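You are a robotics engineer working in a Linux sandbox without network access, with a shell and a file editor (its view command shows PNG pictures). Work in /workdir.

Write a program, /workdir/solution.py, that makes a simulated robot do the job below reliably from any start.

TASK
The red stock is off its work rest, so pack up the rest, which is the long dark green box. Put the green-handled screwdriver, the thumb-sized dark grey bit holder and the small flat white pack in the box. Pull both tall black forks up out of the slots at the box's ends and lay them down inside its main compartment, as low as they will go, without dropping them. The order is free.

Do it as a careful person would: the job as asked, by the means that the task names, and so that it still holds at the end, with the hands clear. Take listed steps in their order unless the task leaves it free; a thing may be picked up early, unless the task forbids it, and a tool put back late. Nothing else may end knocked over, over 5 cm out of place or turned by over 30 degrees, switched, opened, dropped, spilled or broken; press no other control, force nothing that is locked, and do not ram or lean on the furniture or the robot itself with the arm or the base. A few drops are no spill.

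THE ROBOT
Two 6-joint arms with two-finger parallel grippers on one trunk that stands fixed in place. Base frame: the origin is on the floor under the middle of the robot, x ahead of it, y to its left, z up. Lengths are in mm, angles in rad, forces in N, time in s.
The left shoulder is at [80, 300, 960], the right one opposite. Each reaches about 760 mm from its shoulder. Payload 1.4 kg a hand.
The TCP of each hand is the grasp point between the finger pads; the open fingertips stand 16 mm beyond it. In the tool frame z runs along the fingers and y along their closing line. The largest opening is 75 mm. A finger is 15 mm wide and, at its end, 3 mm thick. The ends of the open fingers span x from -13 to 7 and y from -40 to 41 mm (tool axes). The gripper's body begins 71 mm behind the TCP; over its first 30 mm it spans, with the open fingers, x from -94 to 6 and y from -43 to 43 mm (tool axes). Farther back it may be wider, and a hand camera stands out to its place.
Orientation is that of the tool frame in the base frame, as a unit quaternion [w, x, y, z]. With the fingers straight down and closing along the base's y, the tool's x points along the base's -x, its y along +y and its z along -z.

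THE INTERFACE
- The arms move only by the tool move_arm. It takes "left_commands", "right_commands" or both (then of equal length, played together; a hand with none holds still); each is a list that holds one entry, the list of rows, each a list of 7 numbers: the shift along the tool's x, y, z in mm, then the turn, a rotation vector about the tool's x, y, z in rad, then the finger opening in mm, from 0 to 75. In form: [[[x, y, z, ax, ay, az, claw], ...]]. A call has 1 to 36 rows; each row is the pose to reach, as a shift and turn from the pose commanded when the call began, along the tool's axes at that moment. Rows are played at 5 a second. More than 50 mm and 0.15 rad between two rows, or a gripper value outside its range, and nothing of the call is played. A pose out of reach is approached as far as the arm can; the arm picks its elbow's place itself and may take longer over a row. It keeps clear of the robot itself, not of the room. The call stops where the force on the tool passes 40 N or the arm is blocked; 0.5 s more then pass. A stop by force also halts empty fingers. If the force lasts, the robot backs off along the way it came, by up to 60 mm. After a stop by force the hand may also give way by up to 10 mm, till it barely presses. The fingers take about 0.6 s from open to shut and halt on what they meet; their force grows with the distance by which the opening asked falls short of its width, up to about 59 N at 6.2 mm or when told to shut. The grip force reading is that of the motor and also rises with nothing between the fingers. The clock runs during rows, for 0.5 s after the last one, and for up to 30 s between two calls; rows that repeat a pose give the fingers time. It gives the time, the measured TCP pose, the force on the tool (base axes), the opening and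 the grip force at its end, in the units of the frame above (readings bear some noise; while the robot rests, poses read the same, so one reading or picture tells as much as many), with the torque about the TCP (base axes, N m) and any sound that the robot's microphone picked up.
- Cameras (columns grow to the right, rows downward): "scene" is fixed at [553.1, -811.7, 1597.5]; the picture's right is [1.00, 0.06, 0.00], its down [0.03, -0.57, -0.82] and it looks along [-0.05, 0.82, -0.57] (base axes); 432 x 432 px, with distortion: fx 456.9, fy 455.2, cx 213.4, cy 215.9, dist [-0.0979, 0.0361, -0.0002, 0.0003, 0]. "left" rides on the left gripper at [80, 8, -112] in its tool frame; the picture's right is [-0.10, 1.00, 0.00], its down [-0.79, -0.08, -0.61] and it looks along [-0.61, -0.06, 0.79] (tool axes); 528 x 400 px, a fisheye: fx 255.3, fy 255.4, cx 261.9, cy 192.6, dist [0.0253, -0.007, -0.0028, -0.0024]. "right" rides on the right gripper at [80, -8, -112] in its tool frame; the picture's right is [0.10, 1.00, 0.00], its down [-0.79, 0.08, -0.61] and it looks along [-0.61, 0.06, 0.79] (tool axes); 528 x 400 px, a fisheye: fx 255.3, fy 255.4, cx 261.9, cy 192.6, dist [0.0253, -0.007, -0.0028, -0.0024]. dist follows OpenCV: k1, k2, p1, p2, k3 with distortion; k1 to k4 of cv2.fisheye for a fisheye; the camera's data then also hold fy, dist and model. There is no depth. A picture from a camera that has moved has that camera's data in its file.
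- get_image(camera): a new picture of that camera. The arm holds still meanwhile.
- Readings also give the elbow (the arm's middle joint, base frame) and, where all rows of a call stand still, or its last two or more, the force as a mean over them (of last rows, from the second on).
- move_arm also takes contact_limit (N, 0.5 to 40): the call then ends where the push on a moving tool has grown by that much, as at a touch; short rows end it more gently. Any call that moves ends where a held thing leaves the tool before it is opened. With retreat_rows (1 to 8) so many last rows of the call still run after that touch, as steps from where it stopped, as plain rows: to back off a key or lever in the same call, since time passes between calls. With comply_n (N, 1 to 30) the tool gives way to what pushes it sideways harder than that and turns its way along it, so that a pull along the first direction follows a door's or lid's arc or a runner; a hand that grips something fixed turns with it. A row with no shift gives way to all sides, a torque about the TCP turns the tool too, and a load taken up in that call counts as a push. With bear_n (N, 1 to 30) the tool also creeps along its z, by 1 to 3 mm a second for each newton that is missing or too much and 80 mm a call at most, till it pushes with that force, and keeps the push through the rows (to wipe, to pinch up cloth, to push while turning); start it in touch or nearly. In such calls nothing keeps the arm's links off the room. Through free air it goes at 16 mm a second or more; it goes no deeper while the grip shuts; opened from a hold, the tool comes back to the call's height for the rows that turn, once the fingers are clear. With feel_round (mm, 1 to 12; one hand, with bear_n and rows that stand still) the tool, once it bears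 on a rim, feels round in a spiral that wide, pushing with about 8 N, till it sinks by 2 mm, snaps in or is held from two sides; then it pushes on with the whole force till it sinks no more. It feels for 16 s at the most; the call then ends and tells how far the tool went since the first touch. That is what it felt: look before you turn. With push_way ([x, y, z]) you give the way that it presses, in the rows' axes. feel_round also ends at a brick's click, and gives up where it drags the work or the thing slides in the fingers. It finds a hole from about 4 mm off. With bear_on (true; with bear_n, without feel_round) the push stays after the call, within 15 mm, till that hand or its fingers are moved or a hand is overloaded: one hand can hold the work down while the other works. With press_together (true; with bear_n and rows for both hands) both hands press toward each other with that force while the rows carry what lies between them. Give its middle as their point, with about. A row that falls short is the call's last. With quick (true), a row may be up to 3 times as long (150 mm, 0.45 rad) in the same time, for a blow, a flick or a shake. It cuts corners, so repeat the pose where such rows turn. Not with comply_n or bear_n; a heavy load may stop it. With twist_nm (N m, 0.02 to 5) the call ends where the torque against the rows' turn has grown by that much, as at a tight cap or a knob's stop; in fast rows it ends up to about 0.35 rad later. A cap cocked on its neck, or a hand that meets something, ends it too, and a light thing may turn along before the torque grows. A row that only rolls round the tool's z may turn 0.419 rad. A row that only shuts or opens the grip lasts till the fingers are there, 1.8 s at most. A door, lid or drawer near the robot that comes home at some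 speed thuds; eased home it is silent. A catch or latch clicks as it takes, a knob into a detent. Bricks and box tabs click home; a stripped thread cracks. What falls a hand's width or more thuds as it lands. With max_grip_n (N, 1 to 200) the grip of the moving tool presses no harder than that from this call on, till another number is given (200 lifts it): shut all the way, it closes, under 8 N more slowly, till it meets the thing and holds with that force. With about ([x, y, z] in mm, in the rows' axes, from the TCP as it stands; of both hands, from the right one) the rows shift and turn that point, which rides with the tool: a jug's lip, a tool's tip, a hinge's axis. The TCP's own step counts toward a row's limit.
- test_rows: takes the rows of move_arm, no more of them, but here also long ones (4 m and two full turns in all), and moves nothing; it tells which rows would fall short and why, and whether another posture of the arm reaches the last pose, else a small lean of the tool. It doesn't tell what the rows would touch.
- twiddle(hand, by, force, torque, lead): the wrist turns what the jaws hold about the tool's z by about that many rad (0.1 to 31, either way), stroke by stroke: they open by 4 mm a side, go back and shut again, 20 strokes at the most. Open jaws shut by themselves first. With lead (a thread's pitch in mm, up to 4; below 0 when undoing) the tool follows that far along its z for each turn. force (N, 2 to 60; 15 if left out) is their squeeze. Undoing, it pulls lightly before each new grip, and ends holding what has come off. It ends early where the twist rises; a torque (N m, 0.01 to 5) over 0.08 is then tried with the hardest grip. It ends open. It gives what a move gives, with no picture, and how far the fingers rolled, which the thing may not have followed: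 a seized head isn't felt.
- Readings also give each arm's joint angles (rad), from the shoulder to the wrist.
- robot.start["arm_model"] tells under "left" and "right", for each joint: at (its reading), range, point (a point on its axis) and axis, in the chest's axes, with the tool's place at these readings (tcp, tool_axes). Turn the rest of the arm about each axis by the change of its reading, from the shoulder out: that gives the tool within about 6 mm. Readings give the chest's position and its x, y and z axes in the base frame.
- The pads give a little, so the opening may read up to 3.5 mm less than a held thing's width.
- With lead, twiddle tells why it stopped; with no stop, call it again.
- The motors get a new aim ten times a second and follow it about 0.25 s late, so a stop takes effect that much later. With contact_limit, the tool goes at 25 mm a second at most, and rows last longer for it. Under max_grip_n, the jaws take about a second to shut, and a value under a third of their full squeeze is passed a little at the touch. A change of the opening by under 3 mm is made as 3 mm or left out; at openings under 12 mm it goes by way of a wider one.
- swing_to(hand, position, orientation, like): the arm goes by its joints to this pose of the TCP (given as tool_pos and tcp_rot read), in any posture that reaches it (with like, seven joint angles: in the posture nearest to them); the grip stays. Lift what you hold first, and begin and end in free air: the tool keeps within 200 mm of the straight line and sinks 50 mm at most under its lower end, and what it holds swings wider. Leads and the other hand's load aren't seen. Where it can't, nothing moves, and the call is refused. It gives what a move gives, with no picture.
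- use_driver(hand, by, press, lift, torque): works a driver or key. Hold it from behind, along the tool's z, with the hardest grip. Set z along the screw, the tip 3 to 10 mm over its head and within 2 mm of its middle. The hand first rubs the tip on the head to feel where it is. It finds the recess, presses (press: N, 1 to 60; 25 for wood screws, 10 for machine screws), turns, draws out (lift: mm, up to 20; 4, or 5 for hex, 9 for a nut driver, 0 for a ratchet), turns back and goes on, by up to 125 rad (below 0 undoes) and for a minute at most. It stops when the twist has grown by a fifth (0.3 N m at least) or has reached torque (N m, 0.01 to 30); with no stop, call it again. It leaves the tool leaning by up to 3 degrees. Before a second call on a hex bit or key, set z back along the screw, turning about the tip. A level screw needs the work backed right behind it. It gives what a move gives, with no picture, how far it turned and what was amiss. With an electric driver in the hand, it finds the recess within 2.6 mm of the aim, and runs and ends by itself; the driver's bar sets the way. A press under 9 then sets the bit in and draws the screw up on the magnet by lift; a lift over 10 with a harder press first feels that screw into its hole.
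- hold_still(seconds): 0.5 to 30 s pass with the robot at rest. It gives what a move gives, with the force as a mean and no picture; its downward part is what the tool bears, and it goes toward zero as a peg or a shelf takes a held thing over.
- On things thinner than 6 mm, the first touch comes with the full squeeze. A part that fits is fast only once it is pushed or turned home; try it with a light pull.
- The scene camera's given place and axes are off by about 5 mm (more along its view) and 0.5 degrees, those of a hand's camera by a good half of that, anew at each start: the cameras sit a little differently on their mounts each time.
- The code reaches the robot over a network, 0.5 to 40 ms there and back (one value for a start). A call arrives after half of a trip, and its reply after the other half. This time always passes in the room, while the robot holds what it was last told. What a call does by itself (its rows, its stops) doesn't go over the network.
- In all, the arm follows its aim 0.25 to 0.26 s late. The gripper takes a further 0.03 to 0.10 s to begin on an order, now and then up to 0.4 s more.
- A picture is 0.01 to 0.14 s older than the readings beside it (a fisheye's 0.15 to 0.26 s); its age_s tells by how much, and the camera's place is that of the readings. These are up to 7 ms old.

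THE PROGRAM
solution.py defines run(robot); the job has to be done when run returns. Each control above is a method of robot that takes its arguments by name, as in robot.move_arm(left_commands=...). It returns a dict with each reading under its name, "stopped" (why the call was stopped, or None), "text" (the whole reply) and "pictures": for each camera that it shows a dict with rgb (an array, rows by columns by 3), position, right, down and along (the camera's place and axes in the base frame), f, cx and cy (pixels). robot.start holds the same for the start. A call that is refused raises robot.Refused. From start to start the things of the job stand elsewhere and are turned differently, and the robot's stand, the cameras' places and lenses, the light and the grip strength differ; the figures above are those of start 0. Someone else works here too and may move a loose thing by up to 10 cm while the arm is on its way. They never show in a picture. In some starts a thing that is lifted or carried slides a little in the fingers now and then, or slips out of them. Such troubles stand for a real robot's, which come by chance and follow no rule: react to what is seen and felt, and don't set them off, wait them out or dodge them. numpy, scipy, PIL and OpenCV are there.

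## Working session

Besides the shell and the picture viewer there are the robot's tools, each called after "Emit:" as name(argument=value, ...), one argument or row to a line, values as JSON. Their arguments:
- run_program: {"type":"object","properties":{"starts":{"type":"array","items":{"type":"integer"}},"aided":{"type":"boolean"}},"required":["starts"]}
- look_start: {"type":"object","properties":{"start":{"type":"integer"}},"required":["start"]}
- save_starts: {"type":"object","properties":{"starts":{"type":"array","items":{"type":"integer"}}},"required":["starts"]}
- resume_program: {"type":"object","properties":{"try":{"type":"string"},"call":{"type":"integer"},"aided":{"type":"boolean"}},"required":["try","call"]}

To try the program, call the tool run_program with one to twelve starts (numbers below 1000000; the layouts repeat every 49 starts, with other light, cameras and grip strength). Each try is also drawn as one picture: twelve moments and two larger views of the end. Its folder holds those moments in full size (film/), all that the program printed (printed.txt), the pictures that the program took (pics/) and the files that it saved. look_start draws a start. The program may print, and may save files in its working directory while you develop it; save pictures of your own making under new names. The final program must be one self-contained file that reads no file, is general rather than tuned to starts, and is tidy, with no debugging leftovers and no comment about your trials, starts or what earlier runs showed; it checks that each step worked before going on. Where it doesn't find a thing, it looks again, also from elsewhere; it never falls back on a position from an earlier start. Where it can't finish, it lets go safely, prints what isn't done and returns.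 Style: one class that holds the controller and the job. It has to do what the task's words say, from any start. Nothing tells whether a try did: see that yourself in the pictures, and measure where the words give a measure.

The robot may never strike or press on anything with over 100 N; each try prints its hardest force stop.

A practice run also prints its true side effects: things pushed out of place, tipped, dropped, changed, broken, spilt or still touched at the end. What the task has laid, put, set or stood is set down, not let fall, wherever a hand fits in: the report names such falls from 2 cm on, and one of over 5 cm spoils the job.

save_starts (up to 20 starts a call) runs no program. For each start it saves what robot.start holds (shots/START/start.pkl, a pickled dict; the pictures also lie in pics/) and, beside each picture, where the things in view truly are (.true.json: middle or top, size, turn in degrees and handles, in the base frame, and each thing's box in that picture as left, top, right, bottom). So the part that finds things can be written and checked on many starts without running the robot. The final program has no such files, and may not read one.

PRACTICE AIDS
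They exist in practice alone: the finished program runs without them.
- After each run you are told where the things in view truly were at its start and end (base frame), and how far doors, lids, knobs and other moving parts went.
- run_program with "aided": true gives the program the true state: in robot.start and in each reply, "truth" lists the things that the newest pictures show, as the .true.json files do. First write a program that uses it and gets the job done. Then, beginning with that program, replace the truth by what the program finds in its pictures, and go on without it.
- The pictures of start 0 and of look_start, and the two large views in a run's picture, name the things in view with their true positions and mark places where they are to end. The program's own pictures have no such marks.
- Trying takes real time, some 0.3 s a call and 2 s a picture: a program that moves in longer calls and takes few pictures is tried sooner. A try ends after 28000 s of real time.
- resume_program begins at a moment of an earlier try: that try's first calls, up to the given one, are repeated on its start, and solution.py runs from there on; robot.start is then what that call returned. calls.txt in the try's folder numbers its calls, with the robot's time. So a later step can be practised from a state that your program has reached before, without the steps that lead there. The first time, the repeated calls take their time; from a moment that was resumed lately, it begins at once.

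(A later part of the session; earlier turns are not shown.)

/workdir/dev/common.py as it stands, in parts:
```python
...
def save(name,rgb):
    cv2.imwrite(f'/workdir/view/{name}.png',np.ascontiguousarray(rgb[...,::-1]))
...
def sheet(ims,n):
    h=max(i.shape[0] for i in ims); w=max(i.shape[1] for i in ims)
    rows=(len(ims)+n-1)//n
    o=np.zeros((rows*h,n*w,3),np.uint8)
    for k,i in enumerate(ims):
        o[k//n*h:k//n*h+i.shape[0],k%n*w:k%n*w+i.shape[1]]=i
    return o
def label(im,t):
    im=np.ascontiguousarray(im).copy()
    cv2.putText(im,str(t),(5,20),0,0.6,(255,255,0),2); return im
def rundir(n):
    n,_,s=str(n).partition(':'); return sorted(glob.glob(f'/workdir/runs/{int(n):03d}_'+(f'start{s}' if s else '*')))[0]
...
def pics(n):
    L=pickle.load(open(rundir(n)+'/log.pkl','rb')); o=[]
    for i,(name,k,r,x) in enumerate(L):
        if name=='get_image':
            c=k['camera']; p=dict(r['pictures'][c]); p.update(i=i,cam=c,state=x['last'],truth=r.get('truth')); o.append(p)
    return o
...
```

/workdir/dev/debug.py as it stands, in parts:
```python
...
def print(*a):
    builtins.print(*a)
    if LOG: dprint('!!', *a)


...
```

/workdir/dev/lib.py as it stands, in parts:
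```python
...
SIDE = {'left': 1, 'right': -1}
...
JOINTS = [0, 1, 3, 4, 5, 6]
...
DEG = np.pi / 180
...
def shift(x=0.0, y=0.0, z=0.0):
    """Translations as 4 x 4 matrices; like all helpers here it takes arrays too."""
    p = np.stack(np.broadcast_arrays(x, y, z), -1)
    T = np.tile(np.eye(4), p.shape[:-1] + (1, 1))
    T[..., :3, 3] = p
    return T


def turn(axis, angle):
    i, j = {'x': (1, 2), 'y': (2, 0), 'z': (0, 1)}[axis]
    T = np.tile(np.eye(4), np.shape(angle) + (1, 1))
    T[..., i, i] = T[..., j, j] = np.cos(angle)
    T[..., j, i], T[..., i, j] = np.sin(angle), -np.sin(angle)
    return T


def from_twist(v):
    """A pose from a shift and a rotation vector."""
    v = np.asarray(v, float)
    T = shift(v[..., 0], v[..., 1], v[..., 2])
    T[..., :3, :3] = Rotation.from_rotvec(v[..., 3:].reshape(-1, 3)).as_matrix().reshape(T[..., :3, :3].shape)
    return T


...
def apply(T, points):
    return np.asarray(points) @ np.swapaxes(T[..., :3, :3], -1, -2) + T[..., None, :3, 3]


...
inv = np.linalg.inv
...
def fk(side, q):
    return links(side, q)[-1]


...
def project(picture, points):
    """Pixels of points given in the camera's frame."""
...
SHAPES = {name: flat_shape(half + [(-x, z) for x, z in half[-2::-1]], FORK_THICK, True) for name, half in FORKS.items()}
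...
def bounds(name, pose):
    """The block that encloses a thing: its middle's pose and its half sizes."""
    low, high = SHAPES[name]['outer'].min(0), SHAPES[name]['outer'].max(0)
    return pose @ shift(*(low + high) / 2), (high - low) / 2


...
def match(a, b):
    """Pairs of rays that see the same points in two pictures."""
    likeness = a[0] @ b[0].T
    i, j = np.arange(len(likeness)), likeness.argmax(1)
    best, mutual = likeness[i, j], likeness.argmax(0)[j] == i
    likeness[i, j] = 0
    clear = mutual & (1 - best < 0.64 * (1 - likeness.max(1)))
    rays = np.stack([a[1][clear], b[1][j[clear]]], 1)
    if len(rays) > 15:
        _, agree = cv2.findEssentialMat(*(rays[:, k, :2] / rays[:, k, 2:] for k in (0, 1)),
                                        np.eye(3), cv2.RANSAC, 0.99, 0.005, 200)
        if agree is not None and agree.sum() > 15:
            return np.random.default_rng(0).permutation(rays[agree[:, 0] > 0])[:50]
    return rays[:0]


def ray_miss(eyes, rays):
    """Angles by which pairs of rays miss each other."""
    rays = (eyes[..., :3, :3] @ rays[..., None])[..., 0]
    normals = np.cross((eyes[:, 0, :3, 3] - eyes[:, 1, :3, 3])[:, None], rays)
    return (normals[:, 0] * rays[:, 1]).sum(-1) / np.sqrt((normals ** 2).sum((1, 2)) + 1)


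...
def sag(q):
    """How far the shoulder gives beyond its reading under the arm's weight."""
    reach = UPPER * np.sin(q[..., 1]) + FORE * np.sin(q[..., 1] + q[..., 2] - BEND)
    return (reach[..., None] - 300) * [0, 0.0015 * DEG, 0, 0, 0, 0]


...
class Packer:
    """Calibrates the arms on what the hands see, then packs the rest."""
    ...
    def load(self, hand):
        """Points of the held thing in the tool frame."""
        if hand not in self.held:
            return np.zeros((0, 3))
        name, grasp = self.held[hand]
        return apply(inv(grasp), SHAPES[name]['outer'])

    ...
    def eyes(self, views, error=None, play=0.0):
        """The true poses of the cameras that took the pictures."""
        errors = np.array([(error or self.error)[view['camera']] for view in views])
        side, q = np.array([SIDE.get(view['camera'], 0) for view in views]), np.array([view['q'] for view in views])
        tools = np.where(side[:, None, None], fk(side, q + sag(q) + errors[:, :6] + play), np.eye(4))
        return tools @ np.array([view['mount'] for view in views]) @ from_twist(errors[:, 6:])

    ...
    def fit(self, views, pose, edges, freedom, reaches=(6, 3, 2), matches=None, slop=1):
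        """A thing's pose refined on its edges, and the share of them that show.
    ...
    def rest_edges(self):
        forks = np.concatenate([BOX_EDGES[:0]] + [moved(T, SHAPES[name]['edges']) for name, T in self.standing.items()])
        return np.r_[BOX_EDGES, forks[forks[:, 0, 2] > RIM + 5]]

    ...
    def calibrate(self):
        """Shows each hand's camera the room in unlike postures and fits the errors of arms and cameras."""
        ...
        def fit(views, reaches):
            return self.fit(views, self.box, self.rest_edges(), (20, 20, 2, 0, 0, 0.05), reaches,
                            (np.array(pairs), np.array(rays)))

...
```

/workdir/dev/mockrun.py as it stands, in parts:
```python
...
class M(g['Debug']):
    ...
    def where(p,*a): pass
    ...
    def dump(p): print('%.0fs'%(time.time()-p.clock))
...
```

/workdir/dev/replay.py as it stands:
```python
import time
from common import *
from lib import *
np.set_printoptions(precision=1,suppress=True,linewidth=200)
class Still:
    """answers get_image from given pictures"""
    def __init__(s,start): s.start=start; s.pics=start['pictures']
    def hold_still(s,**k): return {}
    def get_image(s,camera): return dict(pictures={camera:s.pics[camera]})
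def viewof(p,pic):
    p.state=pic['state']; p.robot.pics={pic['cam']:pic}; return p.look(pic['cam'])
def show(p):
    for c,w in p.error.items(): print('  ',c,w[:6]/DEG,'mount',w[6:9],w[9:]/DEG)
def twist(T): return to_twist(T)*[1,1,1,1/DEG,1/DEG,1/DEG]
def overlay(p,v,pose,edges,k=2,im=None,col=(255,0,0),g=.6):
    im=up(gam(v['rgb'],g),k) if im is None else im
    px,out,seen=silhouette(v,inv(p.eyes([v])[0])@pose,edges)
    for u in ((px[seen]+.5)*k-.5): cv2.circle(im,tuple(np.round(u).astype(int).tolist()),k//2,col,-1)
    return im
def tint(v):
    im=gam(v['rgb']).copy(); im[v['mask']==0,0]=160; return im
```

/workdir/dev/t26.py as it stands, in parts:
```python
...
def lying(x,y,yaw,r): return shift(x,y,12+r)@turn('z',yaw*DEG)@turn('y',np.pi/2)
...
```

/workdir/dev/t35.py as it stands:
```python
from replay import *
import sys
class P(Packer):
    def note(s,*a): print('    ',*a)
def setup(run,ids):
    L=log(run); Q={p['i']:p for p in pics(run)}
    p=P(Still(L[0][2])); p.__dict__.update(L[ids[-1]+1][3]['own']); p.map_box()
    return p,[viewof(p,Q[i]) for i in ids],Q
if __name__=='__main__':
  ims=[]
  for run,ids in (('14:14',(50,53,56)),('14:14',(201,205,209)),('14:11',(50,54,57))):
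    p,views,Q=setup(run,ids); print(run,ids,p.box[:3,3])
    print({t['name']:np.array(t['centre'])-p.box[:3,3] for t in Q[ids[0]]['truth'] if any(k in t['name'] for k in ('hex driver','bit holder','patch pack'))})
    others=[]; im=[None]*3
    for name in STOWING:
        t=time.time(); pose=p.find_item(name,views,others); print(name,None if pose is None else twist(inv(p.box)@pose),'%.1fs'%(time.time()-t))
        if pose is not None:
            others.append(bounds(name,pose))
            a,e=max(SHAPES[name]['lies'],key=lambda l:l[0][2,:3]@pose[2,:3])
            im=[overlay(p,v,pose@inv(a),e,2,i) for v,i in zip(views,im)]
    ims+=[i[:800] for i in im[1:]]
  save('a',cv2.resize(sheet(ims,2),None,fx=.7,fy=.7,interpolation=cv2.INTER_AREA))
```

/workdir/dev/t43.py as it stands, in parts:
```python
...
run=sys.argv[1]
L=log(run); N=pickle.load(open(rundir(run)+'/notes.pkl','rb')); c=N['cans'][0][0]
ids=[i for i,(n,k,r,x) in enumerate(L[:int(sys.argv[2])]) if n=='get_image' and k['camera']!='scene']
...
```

```bash
cd /workdir/dev; cat > t46.py <<'E'
from t35 import *
from scipy.optimize import least_squares as LS
TN={'screwdriver':'green hex driver','bit holder':'grey bit holder','pack':'white patch pack','wide fork':'wide rest fork','narrow fork':'narrow rest fork'}
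def data(run,h):
    L=log(run); D=[]; ep=-1; prev=None
    for i,(n,k,r,x) in enumerate(L[1:],1):
        held=x['own']['held'].get(h)
        name=held and held[0]
        if name!=prev and name: ep+=1
        prev=name
        if not name or not r.get('truth') or n!='move_arm': continue
        t=[t for t in r['truth'] if t['name']==TN[name]]
        if t: D.append((ep,np.array(r[h+'_joint angles'])[JOINTS],np.array(t[0]['centre'],float),i,name,held[1]))
    return L,D
if __name__=='__main__':
  for run in sys.argv[1:]:
   for h in SIDE:
    L,D=data(run,h)
    if len(D)<50: continue
    ep=np.array([d[0] for d in D]); q=np.array([d[1] for d in D]); c=np.array([d[2] for d in D]); n=ep.max()+1
    def res(x): 
        T=fk(SIDE[h],q+sag(q)+x[:6]*DEG); return np.r_[((T[:,:3,:3]@x[6:].reshape(-1,3)[ep][...,None])[...,0]+T[:,:3,3]-c).ravel(),x[:6]/3,x[6:]/100]
    x=LS(res,np.zeros(6+3*n),loss='soft_l1').x
    own=L[-1][3]['own']; e=own['error'][h]; box=own['site']; tb=[t for t in L[0][2]['truth'] if 'range box' in t['name']][0]['centre']
    print(run,h,len(D),'true',x[:6],'cal',e[:6]/DEG,'mount',e[6:9],'box err',box[:3,3]-[tb[0],tb[1],900],'rms %.1f'%res(x)[:3*len(D)].std())
    for k in range(n):
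        m=np.where(ep==k)[0]
        if not len(m): continue
        s=''
        for j in (m[0],m[-1]):
            A=fk(SIDE[h],q[j]+sag(q[j])+x[:6]*DEG); B=fk(SIDE[h],q[j]+sag(q[j])+e[:6])
            s+=' true-believed(box frame) %s'%((A[:3,3]-[tb[0],tb[1],900])-(inv(box)@B)[:3,3])
        d=D[m[0]]; mid=bounds(d[4],np.eye(4))[0]
        print('     ',d[4][:6],'in hand',x[6+3*k:9+3*k],'planned',(inv(d[5])@mid)[:3,3],s)
E
python t46.py 16:4 16:3 16:8 16:16 16:24 16:5
```

```text
16:4 left 89 true [ -3.4  -0.6   0.2  -1.8 -10.9  -0. ] cal [ 0.7 -0.1  0.2 -3.8 -1.8  0.5] mount [-0.6 -3.5 -1.9] box err [ 17.3 -17.4   0. ] rms 1.5
      screwd in hand [33.9 13.3  4.9] planned [26.6  0.   5.1]  true-believed(box frame) [ 13.9 -11.8   5.3] true-believed(box frame) [16.9  4.4  4. ]
      bit ho in hand [ 0.2  2.3 -3.4] planned [-3.5  0.   0.5]  true-believed(box frame) [12.5 -5.   3.1] true-believed(box frame) [13.9 -2.5  4.9]
      pack in hand [12.   0.4  7.2] planned [ 2.2 -0.   9.8]  true-believed(box frame) [15.6  2.6  1.1] true-believed(box frame) [13.9 -2.9  5.1]
      wide f in hand [13.6  5.1 34.4] planned [ 4.3  0.  43.9]  true-believed(box frame) [12.9 -3.1  0.6] true-believed(box frame) [14.8  5.6  3.5]
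16:3 left 87 true [-0.4 -0.1  0.4  0.9 -0.4  0. ] cal [-0.2  0.2  0.3  1.  -1.3  3.4] mount [ 0.5 -3.  -2.1] box err [ 0.4 -5.6  0.4] rms 1.0
      screwd in hand [19.9 -3.5  8.5] planned [26.2  0.   5.6]  true-believed(box frame) [3.5 2.4 2. ] true-believed(box frame) [ 0.6 -0.9  2. ]
      bit ho in hand [-7.1 -0.7  4.2] planned [-3.5 -0.   3.1]  true-believed(box frame) [2.8 1.7 3.3] true-believed(box frame) [2.7 1.7 3.2]
      pack in hand [-2.6 -3.   2.2] planned [-2.6  0.   1.2]  true-believed(box frame) [0.8 0.6 2.6] true-believed(box frame) [2.6 1.8 2.9]
      wide f in hand [30.8 -3.8 45. ] planned [26.5  0.  46.1]  true-believed(box frame) [1.5 1.7 3.1] true-believed(box frame) [ 0.4 -0.7  1.9]
16:8 left 86 true [-2.1 -0.5  0.6 -0.7 -6.3 -0. ] cal [-1.3  0.   0.4 -1.  -2.4  1.9] mount [ 0.9 -0.3  1.5] box err [8.4 0.3 0.1] rms 0.9
      screwd in hand [17.8  3.2  8.1] planned [18.9  0.   7.8]  true-believed(box frame) [ 5.7 -4.8  2.2] true-believed(box frame) [ 4.8 -0.2  3.7]
      bit ho in hand [-2.4  0.3  8.5] planned [-3.5  0.   5.7]  true-believed(box frame) [ 5.3 -1.2  1.1] true-believed(box frame) [ 6.  -1.6  2.9]
      pack in hand [ 2.9 -0.1  8.3] planned [ 5.  -0.  12.1]  true-believed(box frame) [ 5.7 -0.1  0.7] true-believed(box frame) [ 5.9 -1.4  2.5]
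      wide f in hand [33.8  1.  45.1] planned [28.5  0.  47. ]  true-believed(box frame) [ 4.6 -1.6  2.4] true-believed(box frame) [ 4.7 -0.2  2.1]
16:16 left 84 true [ 0.4  0.2  0.   0.4  1.2 -0. ] cal [-0.8  0.2  0.4  0.   0.7 -0.8] mount [ 0.9 -0.1 -1.4] box err [ 4.  10.5  0.2] rms 0.8
      screwd in hand [21.1 -0.5  9.9] planned [24.2 -0.   6.3]  true-believed(box frame) [ 2.3 -0.3  2.2] true-believed(box frame) [ 1.3 -1.6  2.7]
      bit ho in hand [-2.  -0.1  8.2] planned [-3.5  0.   4.8]  true-believed(box frame) [ 2.2 -1.   2.3] true-believed(box frame) [ 1.7 -1.7  2.3]
      pack in hand [2.7 1.2 9.6] planned [ 4.3 -0.  11.2]  true-believed(box frame) [ 0.9 -0.4  1.9] true-believed(box frame) [ 1.2 -1.7  2.4]
      wide f in hand [24.2  1.1 45. ] planned [27.1  0.  47.4]  true-believed(box frame) [ 2.5 -2.   2.3] true-believed(box frame) [ 1.8 -1.8  2.8]
16:24 right 80 true [ 0.5 -0.4  0.4 -0.1  1.   0. ] cal [ 0.8 -0.   1.4 -1.6  2.1  2.2] mount [-2.1 -1.3  0.5] box err [ 5.7  3.6 -3.9] rms 1.1
      screwd in hand [ 20.4   2.  -18.4] planned [ 19.6  -0.  -21.3]  true-believed(box frame) [ 4.8 -0.2  2.1] true-believed(box frame) [4.9 1.1 4.8]
      bit ho in hand [-2.9  1.1  7.5] planned [-3.7 -0.   6.2]  true-believed(box frame) [6.4 2.2 2.3] true-believed(box frame) [ 3.6 -0.2  3.3]
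      wide f in hand [47.4  3.8 21.7] planned [48.6  0.  23.7]  true-believed(box frame) [5.3 1.  1.6] true-believed(box frame) [5.8 2.  4.5]
      narrow in hand [17.   1.4 28. ] planned [12.2  0.  28.5]  true-believed(box frame) [4.1 1.2 2.7] true-believed(box frame) [7.1 1.8 3.7]
16:5 right 55 true [-1.6  0.8 -0.6  1.9 -3.2  0. ] cal [-1.8  0.1  1.2  1.6 -2.5 -0.2] mount [ 2.1 -0.   3.1] box err [ 0.  -5.7 -1.2] rms 1.8
      screwd in hand [-26.7   2.8   2.1] planned [-28.7  -0.    1.2]  true-believed(box frame) [1.5 4.3 0.6] true-believed(box frame) [ 1.2 -0.3  2.1]
      pack in hand [ 3.6 -1.4 14.7] planned [ 7.4  0.  13.4]  true-believed(box frame) [4.1 2.7 4. ] true-believed(box frame) [1.5 1.4 1.8]
      narrow in hand [11.6  2.6 28. ] planned [ 9.   0.  30.1]  true-believed(box frame) [ 1.  -0.7  6. ] true-believed(box frame) [2.8 1.7 3. ]
```

```bash
cd /workdir/dev; grep -h "# cal" ../runs/01[56]_*/{debug,printed}.txt 2>/dev/null | sed 's/array//g; s/, .scene.*//' | cut -c1-230; cat > t47.py <<'E'
# truth-based joint offsets per run/hand -> view/truth_err.pkl
from t46 import *
out={}
for run in ['15:14','15:11','15:0']+['16:%d'%s for s in (9,3,37,4,24,5,8,16)]:
   for h in SIDE:
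    L,D=data(run,h)
    if len(D)<15: continue
    ep=np.array([d[0] for d in D]); q=np.array([d[1] for d in D]); c=np.array([d[2] for d in D]); n=ep.max()+1
    plan=np.zeros((n,3))
    for d in D: plan[d[0]]=(inv(d[5])@bounds(d[4],np.eye(4))[0])[:3,3]
    def res(x): 
        T=fk(SIDE[h],q+sag(q)+x[:6]*DEG); o=x[6:].reshape(-1,3)
        return np.r_[((T[:,:3,:3]@o[ep][...,None])[...,0]+T[:,:3,3]-c).ravel(),x[:6]/[1.5,1.5,1.5,3,3,4],((o-plan)/[4,.3,4]).ravel()]
    x=LS(res,np.r_[np.zeros(6),plan.ravel()],loss='soft_l1').x
    e=L[-1][3]['own']['error'][h]
    print(run,h[0],len(D),'true',x[:6],'cal',e[:6]/DEG,'rms %.1f'%res(x)[:3*len(D)].std(),(x[6:].reshape(-1,3)-plan).round().astype(int).tolist())
    tb=[t for t in L[0][2]['truth'] if 'range box' in t['name']][0]['centre']
    out[run,h]=dict(err=x[:6]*DEG,q=q,box=shift(tb[0],tb[1],900))
pickle.dump(out,open('/workdir/view/truth_err.pkl','wb'))
E
python t47.py
```

```text
   # cal 0.371499176276771 [684.  170.5 900.2  -0.    0.    0. ] {'left': ([-0.8,  0.2,  0.4,  0. ,  0.7, -0.8,  0.9, -0.1, -1.4]), 'right': ([ 0. ,  0.9, -0.8, -1.1, -1.8, -0.7,  1.9,  0.7, -0.2])
   # cal 0.4694915254237288 [685.7 -86.4 896.1  -0.    0.    0. ] {'left': ([ 0.1,  0.7,  0.7, -1. ,  0.8, -2.3, -1.3,  1.3, -2.3]), 'right': ([ 0.8, -0. ,  1.4, -1.6,  2.1,  2.2, -2.1, -1.3,  0.5])
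   # cal 0.47300215982721383 [630.4  54.4 900.4   0.    0.   -0. ] {'left': ([-0.2,  0.2,  0.3,  1. , -1.3,  3.4,  0.5, -3. , -2.1]), 'right': ([-0.9,  1. ,  0.2,  1.8, -0.2, -1.9,  0.8,  3.7,  3.4])
   # cal 0.49019607843137253 [678.5   6.9 899.   -0.    0.   -0. ] {'left': ([ 0.8, -0.6,  1.9, -0.5,  1.9,  0.7,  0.1,  1. , -0.8]), 'right': ([-0.5,  0.1,  1.2,  1.2,  0.7,  1.5,  0.9, -3.3, -1.2])
   # cal 0.45203735144312396 [647.3  92.6 900.   -0.    0.   -0. ] {'left': ([ 0.7, -0.1,  0.2, -3.8, -1.8,  0.5, -0.6, -3.5, -1.9]), 'right': ([-1.3, -0.1,  0.5, -1.1,  1.5, -2.7,  1.5,  1.1, -3.3])
   # cal 0.493681917211329 [630.  -45.7 898.8  -0.    0.   -0. ] {'left': ([ 0.3,  0.5,  0.3,  0.3, -0.4, -2. , -0.4,  0.2, -3.8]), 'right': ([-1.8,  0.1,  1.2,  1.6, -2.5, -0.2,  2.1, -0. ,  3.1])
   # cal 0.5057803468208093 [688.4 110.3 900.1  -0.    0.    0. ] {'left': ([-1.3,  0. ,  0.4, -1. , -2.4,  1.9,  0.9, -0.3,  1.5]), 'right': ([-0.5,  0.6, -0.2, -1.1, -0.8, -2. ,  2.7,  0.6,  0.5])
   # cal 0.4856653829696192 [680.9 157.  900.5   0.    0.   -0. ] {'left': ([ 1.4, -0.1,  1.1, -0.5,  2.8, -3.3,  0.5,  1.8, -0.5]), 'right': ([-0.6,  0. ,  1. ,  0.5, -0.4,  0.6,  4. ,  0.6,  3.6])
   # cal 0.5109423849933006 [624.8 -54.8 901.   -0.    0.   -0. ] {'left': ([ 0.7,  0.4,  0.3,  0.6, -1.4,  1.7, -1. , -0.5, -7.1]), 'right': ([-1.7,  0.3,  0.6,  4.2,  0.7,  2.1,  2.4,  0.8,  3.7])
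   # cal 0.530187074829932 [681.7 -85.8 897.4  -0.    0.    0. ] {'left': ([-0.2,  0.1,  1.1,  0.1,  1.1, -1.9,  2. , -0. , -6.7]), 'right': ([ 0.8, -0.2,  1.4, -1.1,  1.3, -2.3,  0.9,  0.4,  1.8])
   # cal 0.46864548494983277 [676.2 103.2 899.5   0.    0.   -0. ] {'left': ([ 1.4, -0.1,  1.3,  0.1,  0.4, -6.9,  1.4, -0.2, -4.3]), 'right': ([-0.8,  0.4,  0.6,  3.3,  0.6, -0.9,  0.4,  1.4,  3. ])
15:14 l 80 true [ 0.6  1.4 -1.1  0.9  1.2 -4.6] cal [ 1.4 -0.1  1.3  0.1  0.4 -6.9] rms 1.2 [[0, -1, 0], [0, 0, -3], [-8, 2, -9], [9, 0, -1]]
15:11 l 35 true [ 0.1  0.1 -0.4  0.4 -0.  -2. ] cal [-0.2  0.1  1.1  0.1  1.1 -1.9] rms 0.8 [[5, 0, 4], [9, 0, 0]]
15:11 r 82 true [ 0.2 -0.6  1.8 -1.6 -0.1 -3. ] cal [ 0.8 -0.2  1.4 -1.1  1.3 -2.3] rms 1.0 [[6, 0, -2], [-2, 0, -1], [5, 0, 0], [4, -2, -3]]
15:0 l 19 true [-0.8 -0.3  0.4  1.6 -2.3  1.8] cal [ 0.7  0.4  0.3  0.6 -1.4  1.7] rms 0.9 [[8, 0, 4]]
15:0 r 38 true [ 0.2  0.9  1.6  0.7  1.6 -4.3] cal [-1.7  0.3  0.6  4.2  0.7  2.1] rms 2.5 [[-7, -1, -6], [3, 0, 8]]
16:9 l 85 true [ 0.8  0.1 -0.2  0.6  1.9 -2. ] cal [ 1.4 -0.1  1.1 -0.5  2.8 -3.3] rms 1.3 [[-3, -1, 6], [0, 0, 2], [0, 0, -3], [4, 2, 3]]
16:9 r 17 true [-0.1  0.6 -0.   0.2  0.1  1.7] cal [-0.6  0.   1.   0.5 -0.4  0.6] rms 0.7 [[3, 0, 2]]
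16:3 l 87 true [-0.5 -0.1  0.4  0.8 -0.5  2.9] cal [-0.2  0.2  0.3  1.  -1.3  3.4] rms 1.0 [[-6, 0, 3], [-3, 1, 1], [0, 0, 1], [6, 0, 0]]
16:37 l 79 true [ 0.9 -0.2  0.5  0.9  3.1  2.4] cal [ 0.8 -0.6  1.9 -0.5  1.9  0.7] rms 0.8 [[-4, 0, 5], [-3, -1, 2], [-4, 2, 1], [7, 0, 4]]
16:37 r 35 true [0.6 0.3 0.6 0.3 2.5 0.8] cal [-0.5  0.1  1.2  1.2  0.7  1.5] rms 1.3 [[-5, 0, 7], [8, 0, 3]]
16:4 l 89 true [ -3.1  -0.8   0.4  -1.8 -10.3  -4.9] cal [ 0.7 -0.1  0.2 -3.8 -1.8  0.5] rms 1.5 [[7, 6, 0], [3, -1, -4], [9, -3, -3], [11, 0, -7]]
16:24 l 36 true [ 0.3 -0.8  0.1  0.   0.4 -0.9] cal [ 0.1  0.7  0.7 -1.   0.8 -2.3] rms 1.1 [[6, 0, 7], [15, -2, 3]]
16:24 r 80 true [ 0.5 -0.5  0.5 -0.1  1.   1.8] cal [ 0.8 -0.   1.4 -1.6  2.1  2.2] rms 1.1 [[1, 0, 3], [1, 0, 1], [-3, 0, 5], [6, 0, -3]]
16:5 l 37 true [-0.2 -0.2  0.4  1.2 -1.  -0.9] cal [ 0.3  0.5  0.3  0.3 -0.4 -2. ] rms 0.9 [[-6, 0, 2], [6, 0, 3]]
16:5 r 55 true [-1.6  0.8 -0.4  1.7 -3.2  1.6] cal [-1.8  0.1  1.2  1.6 -2.5 -0.2] rms 1.8 [[2, 2, 0], [-4, -2, 1], [1, 0, -2]]
16:8 l 86 true [-1.9 -0.5  0.8 -1.  -5.6 -1. ] cal [-1.3  0.   0.4 -1.  -2.4  1.9] rms 0.9 [[-1, 1, 0], [1, 0, 2], [-2, 0, -4], [4, 0, -2]]
16:8 r 15 true [ 0.  -0.5  0.7 -0.9 -0.8 -5.4] cal [-0.5  0.6 -0.2 -1.1 -0.8 -2. ] rms 0.6 [[4, 0, -1]]
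16:16 l 84 true [ 0.3  0.2  0.1  0.3  0.9 -0.5] cal [-0.8  0.2  0.4  0.   0.7 -0.8] rms 0.8 [[-3, -1, 3], [2, 0, 3], [-1, 0, -2], [-1, 0, 0]]
16:16 r 15 true [-0.4 -0.2  0.  -0.5 -2.  -5.3] cal [ 0.   0.9 -0.8 -1.1 -1.8 -0.7] rms 0.8 [[6, 0, -3]]
```

```bash
cd /workdir/dev; cat > t48.py <<'E'
# replays calibrate() on logged pictures and scores it against the truth-based arm errors
from t35 import *
import lib,os
TR=pickle.load(open('/workdir/view/truth_err.pkl','rb'))
RUNS=['15:14','15:11','15:0']+['16:%d'%s for s in (9,3,37,4,24,5,8,16)]
feat0,match0=lib.features,lib.match
def prepare(run):
    f=f'/tmp/cal_{run}.pkl'
    if os.path.exists(f): return pickle.load(open(f,'rb'))
    L=log(run); N=pickle.load(open(rundir(run)+'/notes.pkl','rb')); c=N['cans'][0][0]
    Q=[q for q in pics(run) if q['i']<=c]; p=P(Still(L[0][2])); box0=from_twist(N['box'][0][2])
    V=[viewof(p,q) for q in Q if q['cam']!='scene']; F=[feat0(v) for v in V]
    M={(i,j):match0(F[i],F[j]) for j in range(len(V)) for i in range(j)}
    d=dict(start={k:v for k,v in L[0][2].items() if k!='pictures'},Q=Q[1:],M=M,box0=box0); d['start']['pictures']={}
    pickle.dump(d,open(f,'wb')); return d
class R(P):
    def note(s,*a): s.said=a
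    def go(s,*a,**k): pass
    def park(s,*a): pass
    def vantage(s,hand,*a): return s.look(hand)
    def look(s,c):
        q=s.Q.pop(0); s.state=q['state']; s.robot.pics={c:q}; v=Packer.look(s,c); v['n']=s.n; s.n+=1; return v
def replay(run,cls=R):
    d=prepare(run); p=cls(Still(d['start'])); p.Q=list(d['Q']); p.n=0; p.box=d['box0']
    lib.features=lambda v:v['n']; lib.match=lambda a,b:d['M'][a,b]
    views=p.calibrate(); p.M=d['M']; return p,views
def score(run,p,views):
    s=''; out=[]
    for h in SIDE:
        if (run,h) in TR and len(TR[run,h]['q'])>30:
            t=TR[run,h]; q=t['q']+sag(t['q'])
            D=(inv(t['box'])@fk(SIDE[h],q+t['err']))[:,:3,3]-(inv(p.box)@fk(SIDE[h],q+p.error[h][:6]))[:,:3,3]
            s+=' %s %s rms %.1f'%(h[0],D.mean(0),np.sqrt((D**2).sum(1).mean())); out.append(D)
    E=p.eyes(views); r=np.concatenate([ray_miss(E[[k]*len(m)],m) for k,m in ((list(k),m) for k,m in p.M.items()) if len(m)])*255
    tb=next(t['box'] for k,t in TR.items() if k[0]==run)
    return 'share %.2f n %d med %.2f box %s'%(p.said[1],len(r),np.median(abs(r)),twist(inv(tb)@p.box)[[0,1,2,5]])+s,out
if __name__=='__main__':
    for run in (RUNS[int(sys.argv[1])::2] if sys.argv[1] in '01' else sys.argv[1:]):
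        t=time.time(); p,views=replay(run); print(run,score(run,p,views)[0],'%.0fs'%(time.time()-t),flush=True)
        if sys.argv[1] not in '01': show(p)
E
export OMP_NUM_THREADS=1; (python t48.py 0 > /tmp/a.txt 2>&1) & python t48.py 1; wait; cat /tmp/a.txt
```

```text
15:11 share 0.54 n 1924 med 0.56 box [ 1.6  4.3 -2.2  0.3] l [ 0.2 -1.9  6.6] rms 7.4 r [ 2.7  2.6 -0. ] rms 4.1 23s
16:9 share 0.50 n 2254 med 0.57 box [ 0.4 -1.5  0.1 -0.4] l [1.6 0.6 4. ] rms 4.5 22s
16:37 share 0.49 n 2432 med 0.37 box [-1.1 -2.9 -1.  -0.2] l [-1.  -1.1  2.2] rms 2.9 r [-0.7  4.3  3.7] rms 6.6 17s
16:24 share 0.50 n 1745 med 0.50 box [ 6.   2.5 -4.3  0. ] l [ 0.   2.  11.5] rms 12.2 r [4.1 2.1 2.4] rms 5.5 21s
16:8 share 0.50 n 1970 med 0.48 box [8.5 0.2 0.2 0.1] l [ 5.2 -1.2  1.4] rms 5.7 23s
15:14 share 0.48 n 1932 med 0.47 box [-3.8 -6.7 -0.3 -0.8] l [ 3.5  1.6 -1. ] rms 4.5 20s
15:0 share 0.51 n 2250 med 0.58 box [ -5.3 -14.5   0.6  -1.5] r [-3.   0.8 -1. ] rms 6.7 23s
16:3 share 0.49 n 2222 med 0.49 box [ 0.5 -5.1 -0.6 -0.5] l [2.5 0.6 2.9] rms 3.9 23s
16:4 share 0.43 n 2261 med 0.45 box [ 17.5 -17.4   0.2  -1.5] l [13.   1.   2.4] rms 14.1 19s
16:5 share 0.50 n 2397 med 0.50 box [ 0.6 -5.4 -1.5 -0.9] l [-0.4 -0.4  2.7] rms 3.3 r [1.9 1.8 2.1] rms 3.9 23s
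16:16 share 0.38 n 2216 med 0.44 box [ 4.3 10.3  0.4  0.8] l [ 1.9 -1.2  1.9] rms 3.1 21s
```

```bash
cd /workdir/dev; cat > t49.py <<'E'
from t48 import *
run=sys.argv[1]
p,views=replay(run); print(score(run,p,views)[0]); show(p)
pairs=np.array([k for k,m in p.M.items() for _ in m]); rays=np.concatenate([m for m in p.M.values() if len(m)])
ls0=lib.least_squares; X=[]
def ls(res,x,spread,scales):
    x=ls0(res,x,spread,scales); X.append((x,np.log1p((res(x)/1)**2).sum(),((x/spread)**2).sum())); return x
lib.least_squares=ls
for start in ('cal','truth'):
    if start=='truth':
        for h in SIDE:
            if (run,h) in TR: p.error[h][:6]=TR[run,h]['err']; p.box=TR[run,h]['box']
    for k in range(2):
        p.box,share=p.fit(views,p.box,p.rest_edges(),(20,20,2,0,0,.05),(8,5,3,2),(pairs,rays))
        p.said=(0,share); print(start,score(run,p,views)[0],X[-1][1:])
    show(p); print((X[-1][0][6:6+6*len(views)].reshape(-1,6)/DEG*10).round().astype(int).T)
E
python t49.py 16:4; grep -n "def fit" -A8 lib.py | head -20
```

```text
share 0.43 n 2261 med 0.45 box [ 17.5 -17.4   0.2  -1.5] l [13.   1.   2.4] rms 14.1
   left [ 0.7 -0.   0.1 -3.7 -1.8  0.5] mount [-0.6 -3.6 -1.6] [-0.2  0.   0. ]
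   right [-1.3 -0.1  0.5 -1.1  1.4 -2.7] mount [ 1.5  1.2 -3.3] [-0.3  0.2  0.1]
   scene [0. 0. 0. 0. 0. 0.] mount [ -1.2  13.3 -18.4] [0.2 1.2 0.9]
cal share 0.44 n 2261 med 0.44 box [ 17.3 -17.6   0.5  -1.5] l [13.   1.   2.5] rms 14.0 (np.float64(739.8961273475293), np.float64(38.79987778569802))
cal share 0.45 n 2261 med 0.44 box [ 17.5 -17.7   0.6  -1.5] l [13.   1.   2.7] rms 14.1 (np.float64(741.9546636171655), np.float64(38.76139576149348))
   left [ 0.8  0.   0.  -3.7 -1.8  0.5] mount [-0.6 -3.5 -1.7] [-0.2  0.   0. ]
   right [-1.3 -0.1  0.5 -1.1  1.5 -2.7] mount [ 1.4  1.2 -3.2] [-0.3  0.2  0.1]
   scene [0. 0. 0. 0. 0. 0.] mount [0. 0. 0.] [0. 0. 0.]
[[-2  2  1  2  0  0 -2 -1  1  0  1 -1  0 -1]
 [ 0 -1  1 -1  0  0  0  0  0  1 -1  1 -1  0]
 [ 0  1  1  0  0 -1  0  0  0  0  0  1  0  0]
 [-1  0  0  1  0 -1  0 -1  0 -1  0  0  0  1]
 [ 1  0  1  0 -1 -1  1  1  0  1  0 -2 -1  1]
 [ 0 -1 -1 -1  2 -1  0  1  0  0 -1  1  0  0]]
truth share 0.20 n 2261 med 0.39 box [ 6.2 -3.7  2.9 -0.9] l [-0.  16.   7.4] rms 18.5 (np.float64(719.5644864481953), np.float64(30.573861518145357))
truth share 0.36 n 2261 med 0.57 box [16.8 -9.3  2.2 -2.1] l [12.6  9.   2.3] rms 16.4 (np.float64(745.357911500525), np.float64(42.52201079385556))
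   left [ 0.7  0.1 -0.6 -3.  -1.6  0.3] mount [-0.5 -3.4 -1.3] [-0.2  0.   0.1]
   right [-1.4 -0.5  0.6 -0.8  1.2 -2.5] mount [ 1.1  0.7 -4.3] [-0.3  0.2  0.1]
   scene [0. 0. 0. 0. 0. 0.] mount [0. 0. 0.] [0. 0. 0.]
[[-2  2  1  1  0  0 -2 -1  0  0  1 -2  1  0]
 [ 0 -1  1  0  1 -1  1  0  1 -1 -1  2  0  0]
 [ 0  0  1  0  0 -1  0  0  0  0  0  1  0  0]
 [-1  1  1  1  0 -1  0 -1  0  0  0  0 -1  0]
 [ 2  0  0  0 -1 -1  1  0  0  0  0 -1 -1  2]
 [ 1 -1  0 -1  2 -1  0  0  0 -1 -1  1 -1  1]]
277:def fitness(clear, slack):
278-    """Zero for a pose with room to spare and joints well within their range, far below for one that is ruled out."""
279-    return 2 * np.minimum(clear - 9, 0) + 12 * np.minimum(clear - 4, 0) + np.minimum(slack - 5, 0) + 6 * np.minimum(slack - 1, 0)
280-
281-
282-def loft(rings, step, dark=True):
283-    """Samples of the edges of a solid through counter-clockwise rings, given from its bottom to its top.
284-
285-    Each holds a point, the edge's direction and the normals of its two faces (turned inward on a pale thing)."""
--
758:    def fit(self, views, pose, edges, freedom, reaches=(6, 3, 2), matches=None, slop=1):
759-        """A thing's pose refined on its edges, and the share of them that show.
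760-
761-        With rays matched between the pictures, the errors of arms and cameras are fitted as well."""
762-        known = np.concatenate(list(self.error.values()))
763-        spread = np.r_[np.array(freedom) + 1e-6, np.tile(slop * PLAY, len(views)), np.concatenate(list(CAMERAS.values()))]
764-        spread = spread[:None if matches else -len(known)]
765-
766-        def unpack(x):
--
```

```bash
cd /workdir/dev; cat > t50.py <<'E'
# believed vs true middle of each held thing, when taken and when lowered (box frame)
from t46 import *
A=[];B=[]
for run in sys.argv[1:]:
    L=log(run); s=run+' '
    for h in SIDE:
        _,D=data(run,h)
        for e in sorted({d[0] for d in D}):
            dd=[d for d in D if d[0]==e]; o=[]
            for d in (dd[0],dd[-1]):
                own=L[d[3]][3]['own']; tb=[t for t in L[d[3]][2]['truth'] if 'range box' in t['name']]
                tb=tb[0] if tb else last; last=tb
                TB=shift(*tb['centre'][:2],900)@turn('z',(tb['yaw']+90)*DEG)
                T=inv(own['box'])@fk(SIDE[h],d[1]+sag(d[1])+own['error'][h][:6])@inv(dd[-1][5])
                o.append(apply(inv(TB),[d[2]])[0]-bounds(d[4],T)[0][:3,3])
            s+='%s:%s %s | '%(h[0],d[4][:3],' '.join('%3.0f'%v for v in o[1])); B.append(o[1])
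    print(s)
print(np.mean(B,0),np.std(B,0))
E
python t50.py 15:14 15:11 15:0 16:9 16:3 16:37 16:4 16:24 16:5 16:8 16:16
```

```text
15:14 l:scr   4   1   1 | l:bit   0   2   2 | l:pac   4   3  12 | l:wid   3  -9  -1 | r:nar   0   9   7 | 
15:11 l:bit   2  -1   1 | l:wid   4  -1  -0 | r:scr   3   8   5 | r:pac   4   2   3 | r:wid   7  -3  -0 | r:nar   2  -4   2 | 
15:0 l:wid   2  -9   1 | r:pac   1  -2   5 | r:nar   1  -0   2 | 
16:9 l:scr   6   2   1 | l:bit   2   1   3 | l:pac  -0  -1   8 | l:wid   3  -5   2 | r:nar   2   6   3 | 
16:3 l:scr   6   3   1 | l:bit   3   2   4 | l:pac   1   4   4 | l:wid  -2  -3   3 | r:nar  -1  -1   3 | 
16:37 l:scr   4  -3   0 | l:bit   2   1   1 | l:pac   2  -0   4 | l:wid   2  -7   0 | r:scr   6   3  -3 | r:nar  -1  -1   4 | 
16:4 l:scr   2   2  -2 | l:bit   7  -0   5 | l:pac   4  -1   2 | l:wid   1  -6   2 | r:nar   3   5   4 | 
16:24 l:pac   3   3   6 | l:wid   6   3  -3 | r:scr   6   4   2 | r:bit   4  -0   1 | r:wid   8   4   3 | r:nar   3  -4   3 | 
16:5 l:bit   6   1   5 | l:wid   2  -5   1 | r:scr   2   1   4 | r:pac   7   0   5 | r:nar   1   3   3 | 
16:8 l:scr   1  -1   2 | l:bit   4  -1   0 | l:pac   4  -3   8 | l:wid  -3  -6  -0 | r:nar  -2   8   7 | 
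16:16 l:scr   5   1  -1 | l:bit  -4  -2   0 | l:pac  -3  -2   5 | l:wid   1   0   1 | r:nar   1  11   7 | 
[2.5 0.2 2.7] [2.7 4.  2.8]
```

```bash
cd /workdir/dev; cat > t51.py <<'E'
# things that jump while not held, and slides in the hand
from t46 import *
for run in sys.argv[1:]:
    L=log(run); last={}; s=run+': '; rel={}
    for i,(n,k,r,x) in enumerate(L[1:],1):
        own=x['own']; held={TN[v[0]]:h for h,v in own['held'].items()}
        for t in r.get('truth') or []:
            nm=t['name']; c=np.array(t.get('centre',[0,0,0]),float)
            if nm in held:
                h=held[nm]; q=np.array(x['last'][h+'_joint angles'])[JOINTS]
                o=apply(inv(fk(SIDE[h],q+sag(q)+own['error'][h][:6])),[c])[0]
                if (nm,h) in rel and np.linalg.norm(o-rel[nm,h])>5 and i-last[nm][0]<2: s+=f'{i} SLIDE {nm.split()[1 if "fork" not in nm else 0]} {np.round(o-rel[nm,h])} '
                rel[nm,h]=o
            elif nm in last and np.linalg.norm(c-last[nm][1])>6 and 'fork' not in nm and not (nm in TN.values() and c[0]>own['box'][0,3]-100): s+=f'{i} JUMP {nm} {c-last[nm][1]} '
            last[nm]=i,c
    print(s)
E
python t51.py 15:14 15:11 15:0 16:9 16:3 16:37 16:4 16:24 16:5 16:8 16:16
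cat > t52.py <<'E'
from t35 import *
ims=[]
for run in sys.argv[2:]:
    N=pickle.load(open(rundir(run)+'/notes.pkl','rb'))
    for n in N['refind']:
        if n[1]!=sys.argv[1]: continue
        p,(v,),Q=setup(run,(n[0],)); p.__dict__.update(log(run)[n[0]][3]['own'])
        a,e=SHAPES[n[1]]['lies'][0]; before=p.lying[n[1]]@inv(a); after=before@from_twist(n[3]/[1,1,1,57.3,57.3,57.3])
        im=up(tint(v),3); im=overlay(p,v,before,e,3,im); im=overlay(p,v,after,e,3,im,col=(0,0,255))
        u=(project(v,(inv(p.eyes([v])[0])@before@shift(z=15))[:3,3])*3).astype(int)
        im=np.pad(im,((200,200),(200,200),(0,0)))[u[1]+60:u[1]+340,u[0]+70:u[0]+330]
        ims.append(label(im,'%s %.2f'%(run,n[2])))
save('a',sheet(ims,6))
E
python t52.py 'bit holder' 16:9 16:3 16:37 16:4 16:24 16:5 16:8 16:16 15:14
```

```text
15:14: 96 SLIDE hex [ -7. -11.   6.] 192 SLIDE bit [-6. -3.  0.] 247 SLIDE patch [-3. -4. -3.] 298 SLIDE wide [ -8. -12.   4.] 354 SLIDE narrow [ 8. -5.  2.] 
15:11: 154 SLIDE bit [ 3. -6. -3.] 258 SLIDE wide [ 2. 12.  7.] 338 SLIDE narrow [ 6. -1.  3.] 
15:0: 210 SLIDE patch [ 7. 23. -0.] 262 SLIDE wide [-16. -12.   3.] 320 SLIDE narrow [-15. -21.  -6.] 
16:9: 93 SLIDE hex [-4. -3.  2.] 252 SLIDE wide [-2. -5.  4.] 273 JUMP white degreaser can [-5.  9.  0.] 273 JUMP oil spray button [-12.   1.   0.] 273 JUMP degreaser cap [-7. 12.  0.] 273 JUMP gun oil spray can [-10.   2.   0.] 311 SLIDE narrow [ 7. -5.  3.] 
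16:3: 94 SLIDE hex [-4. -7.  2.] 292 SLIDE patch [ 4.  3. -3.] 343 SLIDE wide [-5. -6.  1.] 404 SLIDE narrow [ -5. -11.  -2.] 
16:37: 168 SLIDE hex [10.  4.  2.] 390 SLIDE narrow [-2. -9. -1.] 
16:4: 95 SLIDE hex [-31.   3.  -6.] 156 SLIDE bit [ 2.  2. -6.] 236 SLIDE patch [ 6.  2. -8.] 289 SLIDE wide [-14.  -5.   5.] 346 SLIDE narrow [-18. -14.  -2.] 
16:24: 95 SLIDE hex [-4. -0. -4.] 156 SLIDE bit [ 0. -5. -1.] 262 SLIDE wide [0. 5. 8.] 284 SLIDE wide [ 0. -3. -8.] 341 SLIDE narrow [ 6. -4.  3.] 
16:5: 95 SLIDE hex [-5.  5. -4.] 96 SLIDE hex [12.  2.  0.] 206 SLIDE patch [ 3. 12.  0.] 257 SLIDE wide [-5. -5.  3.] 317 SLIDE narrow [ -6. -11.  -1.] 
16:8: 209 SLIDE patch [-5. -3. -2.] 263 SLIDE wide [ 4.  6. -1.] 322 SLIDE narrow [ 7. -3.  2.] 
16:16: 98 SLIDE hex [13.  7. -0.] 210 SLIDE patch [10. -7. -6.] 265 SLIDE wide [13. 10. -2.] 329 SLIDE narrow [-4. 11. -0.] 
```

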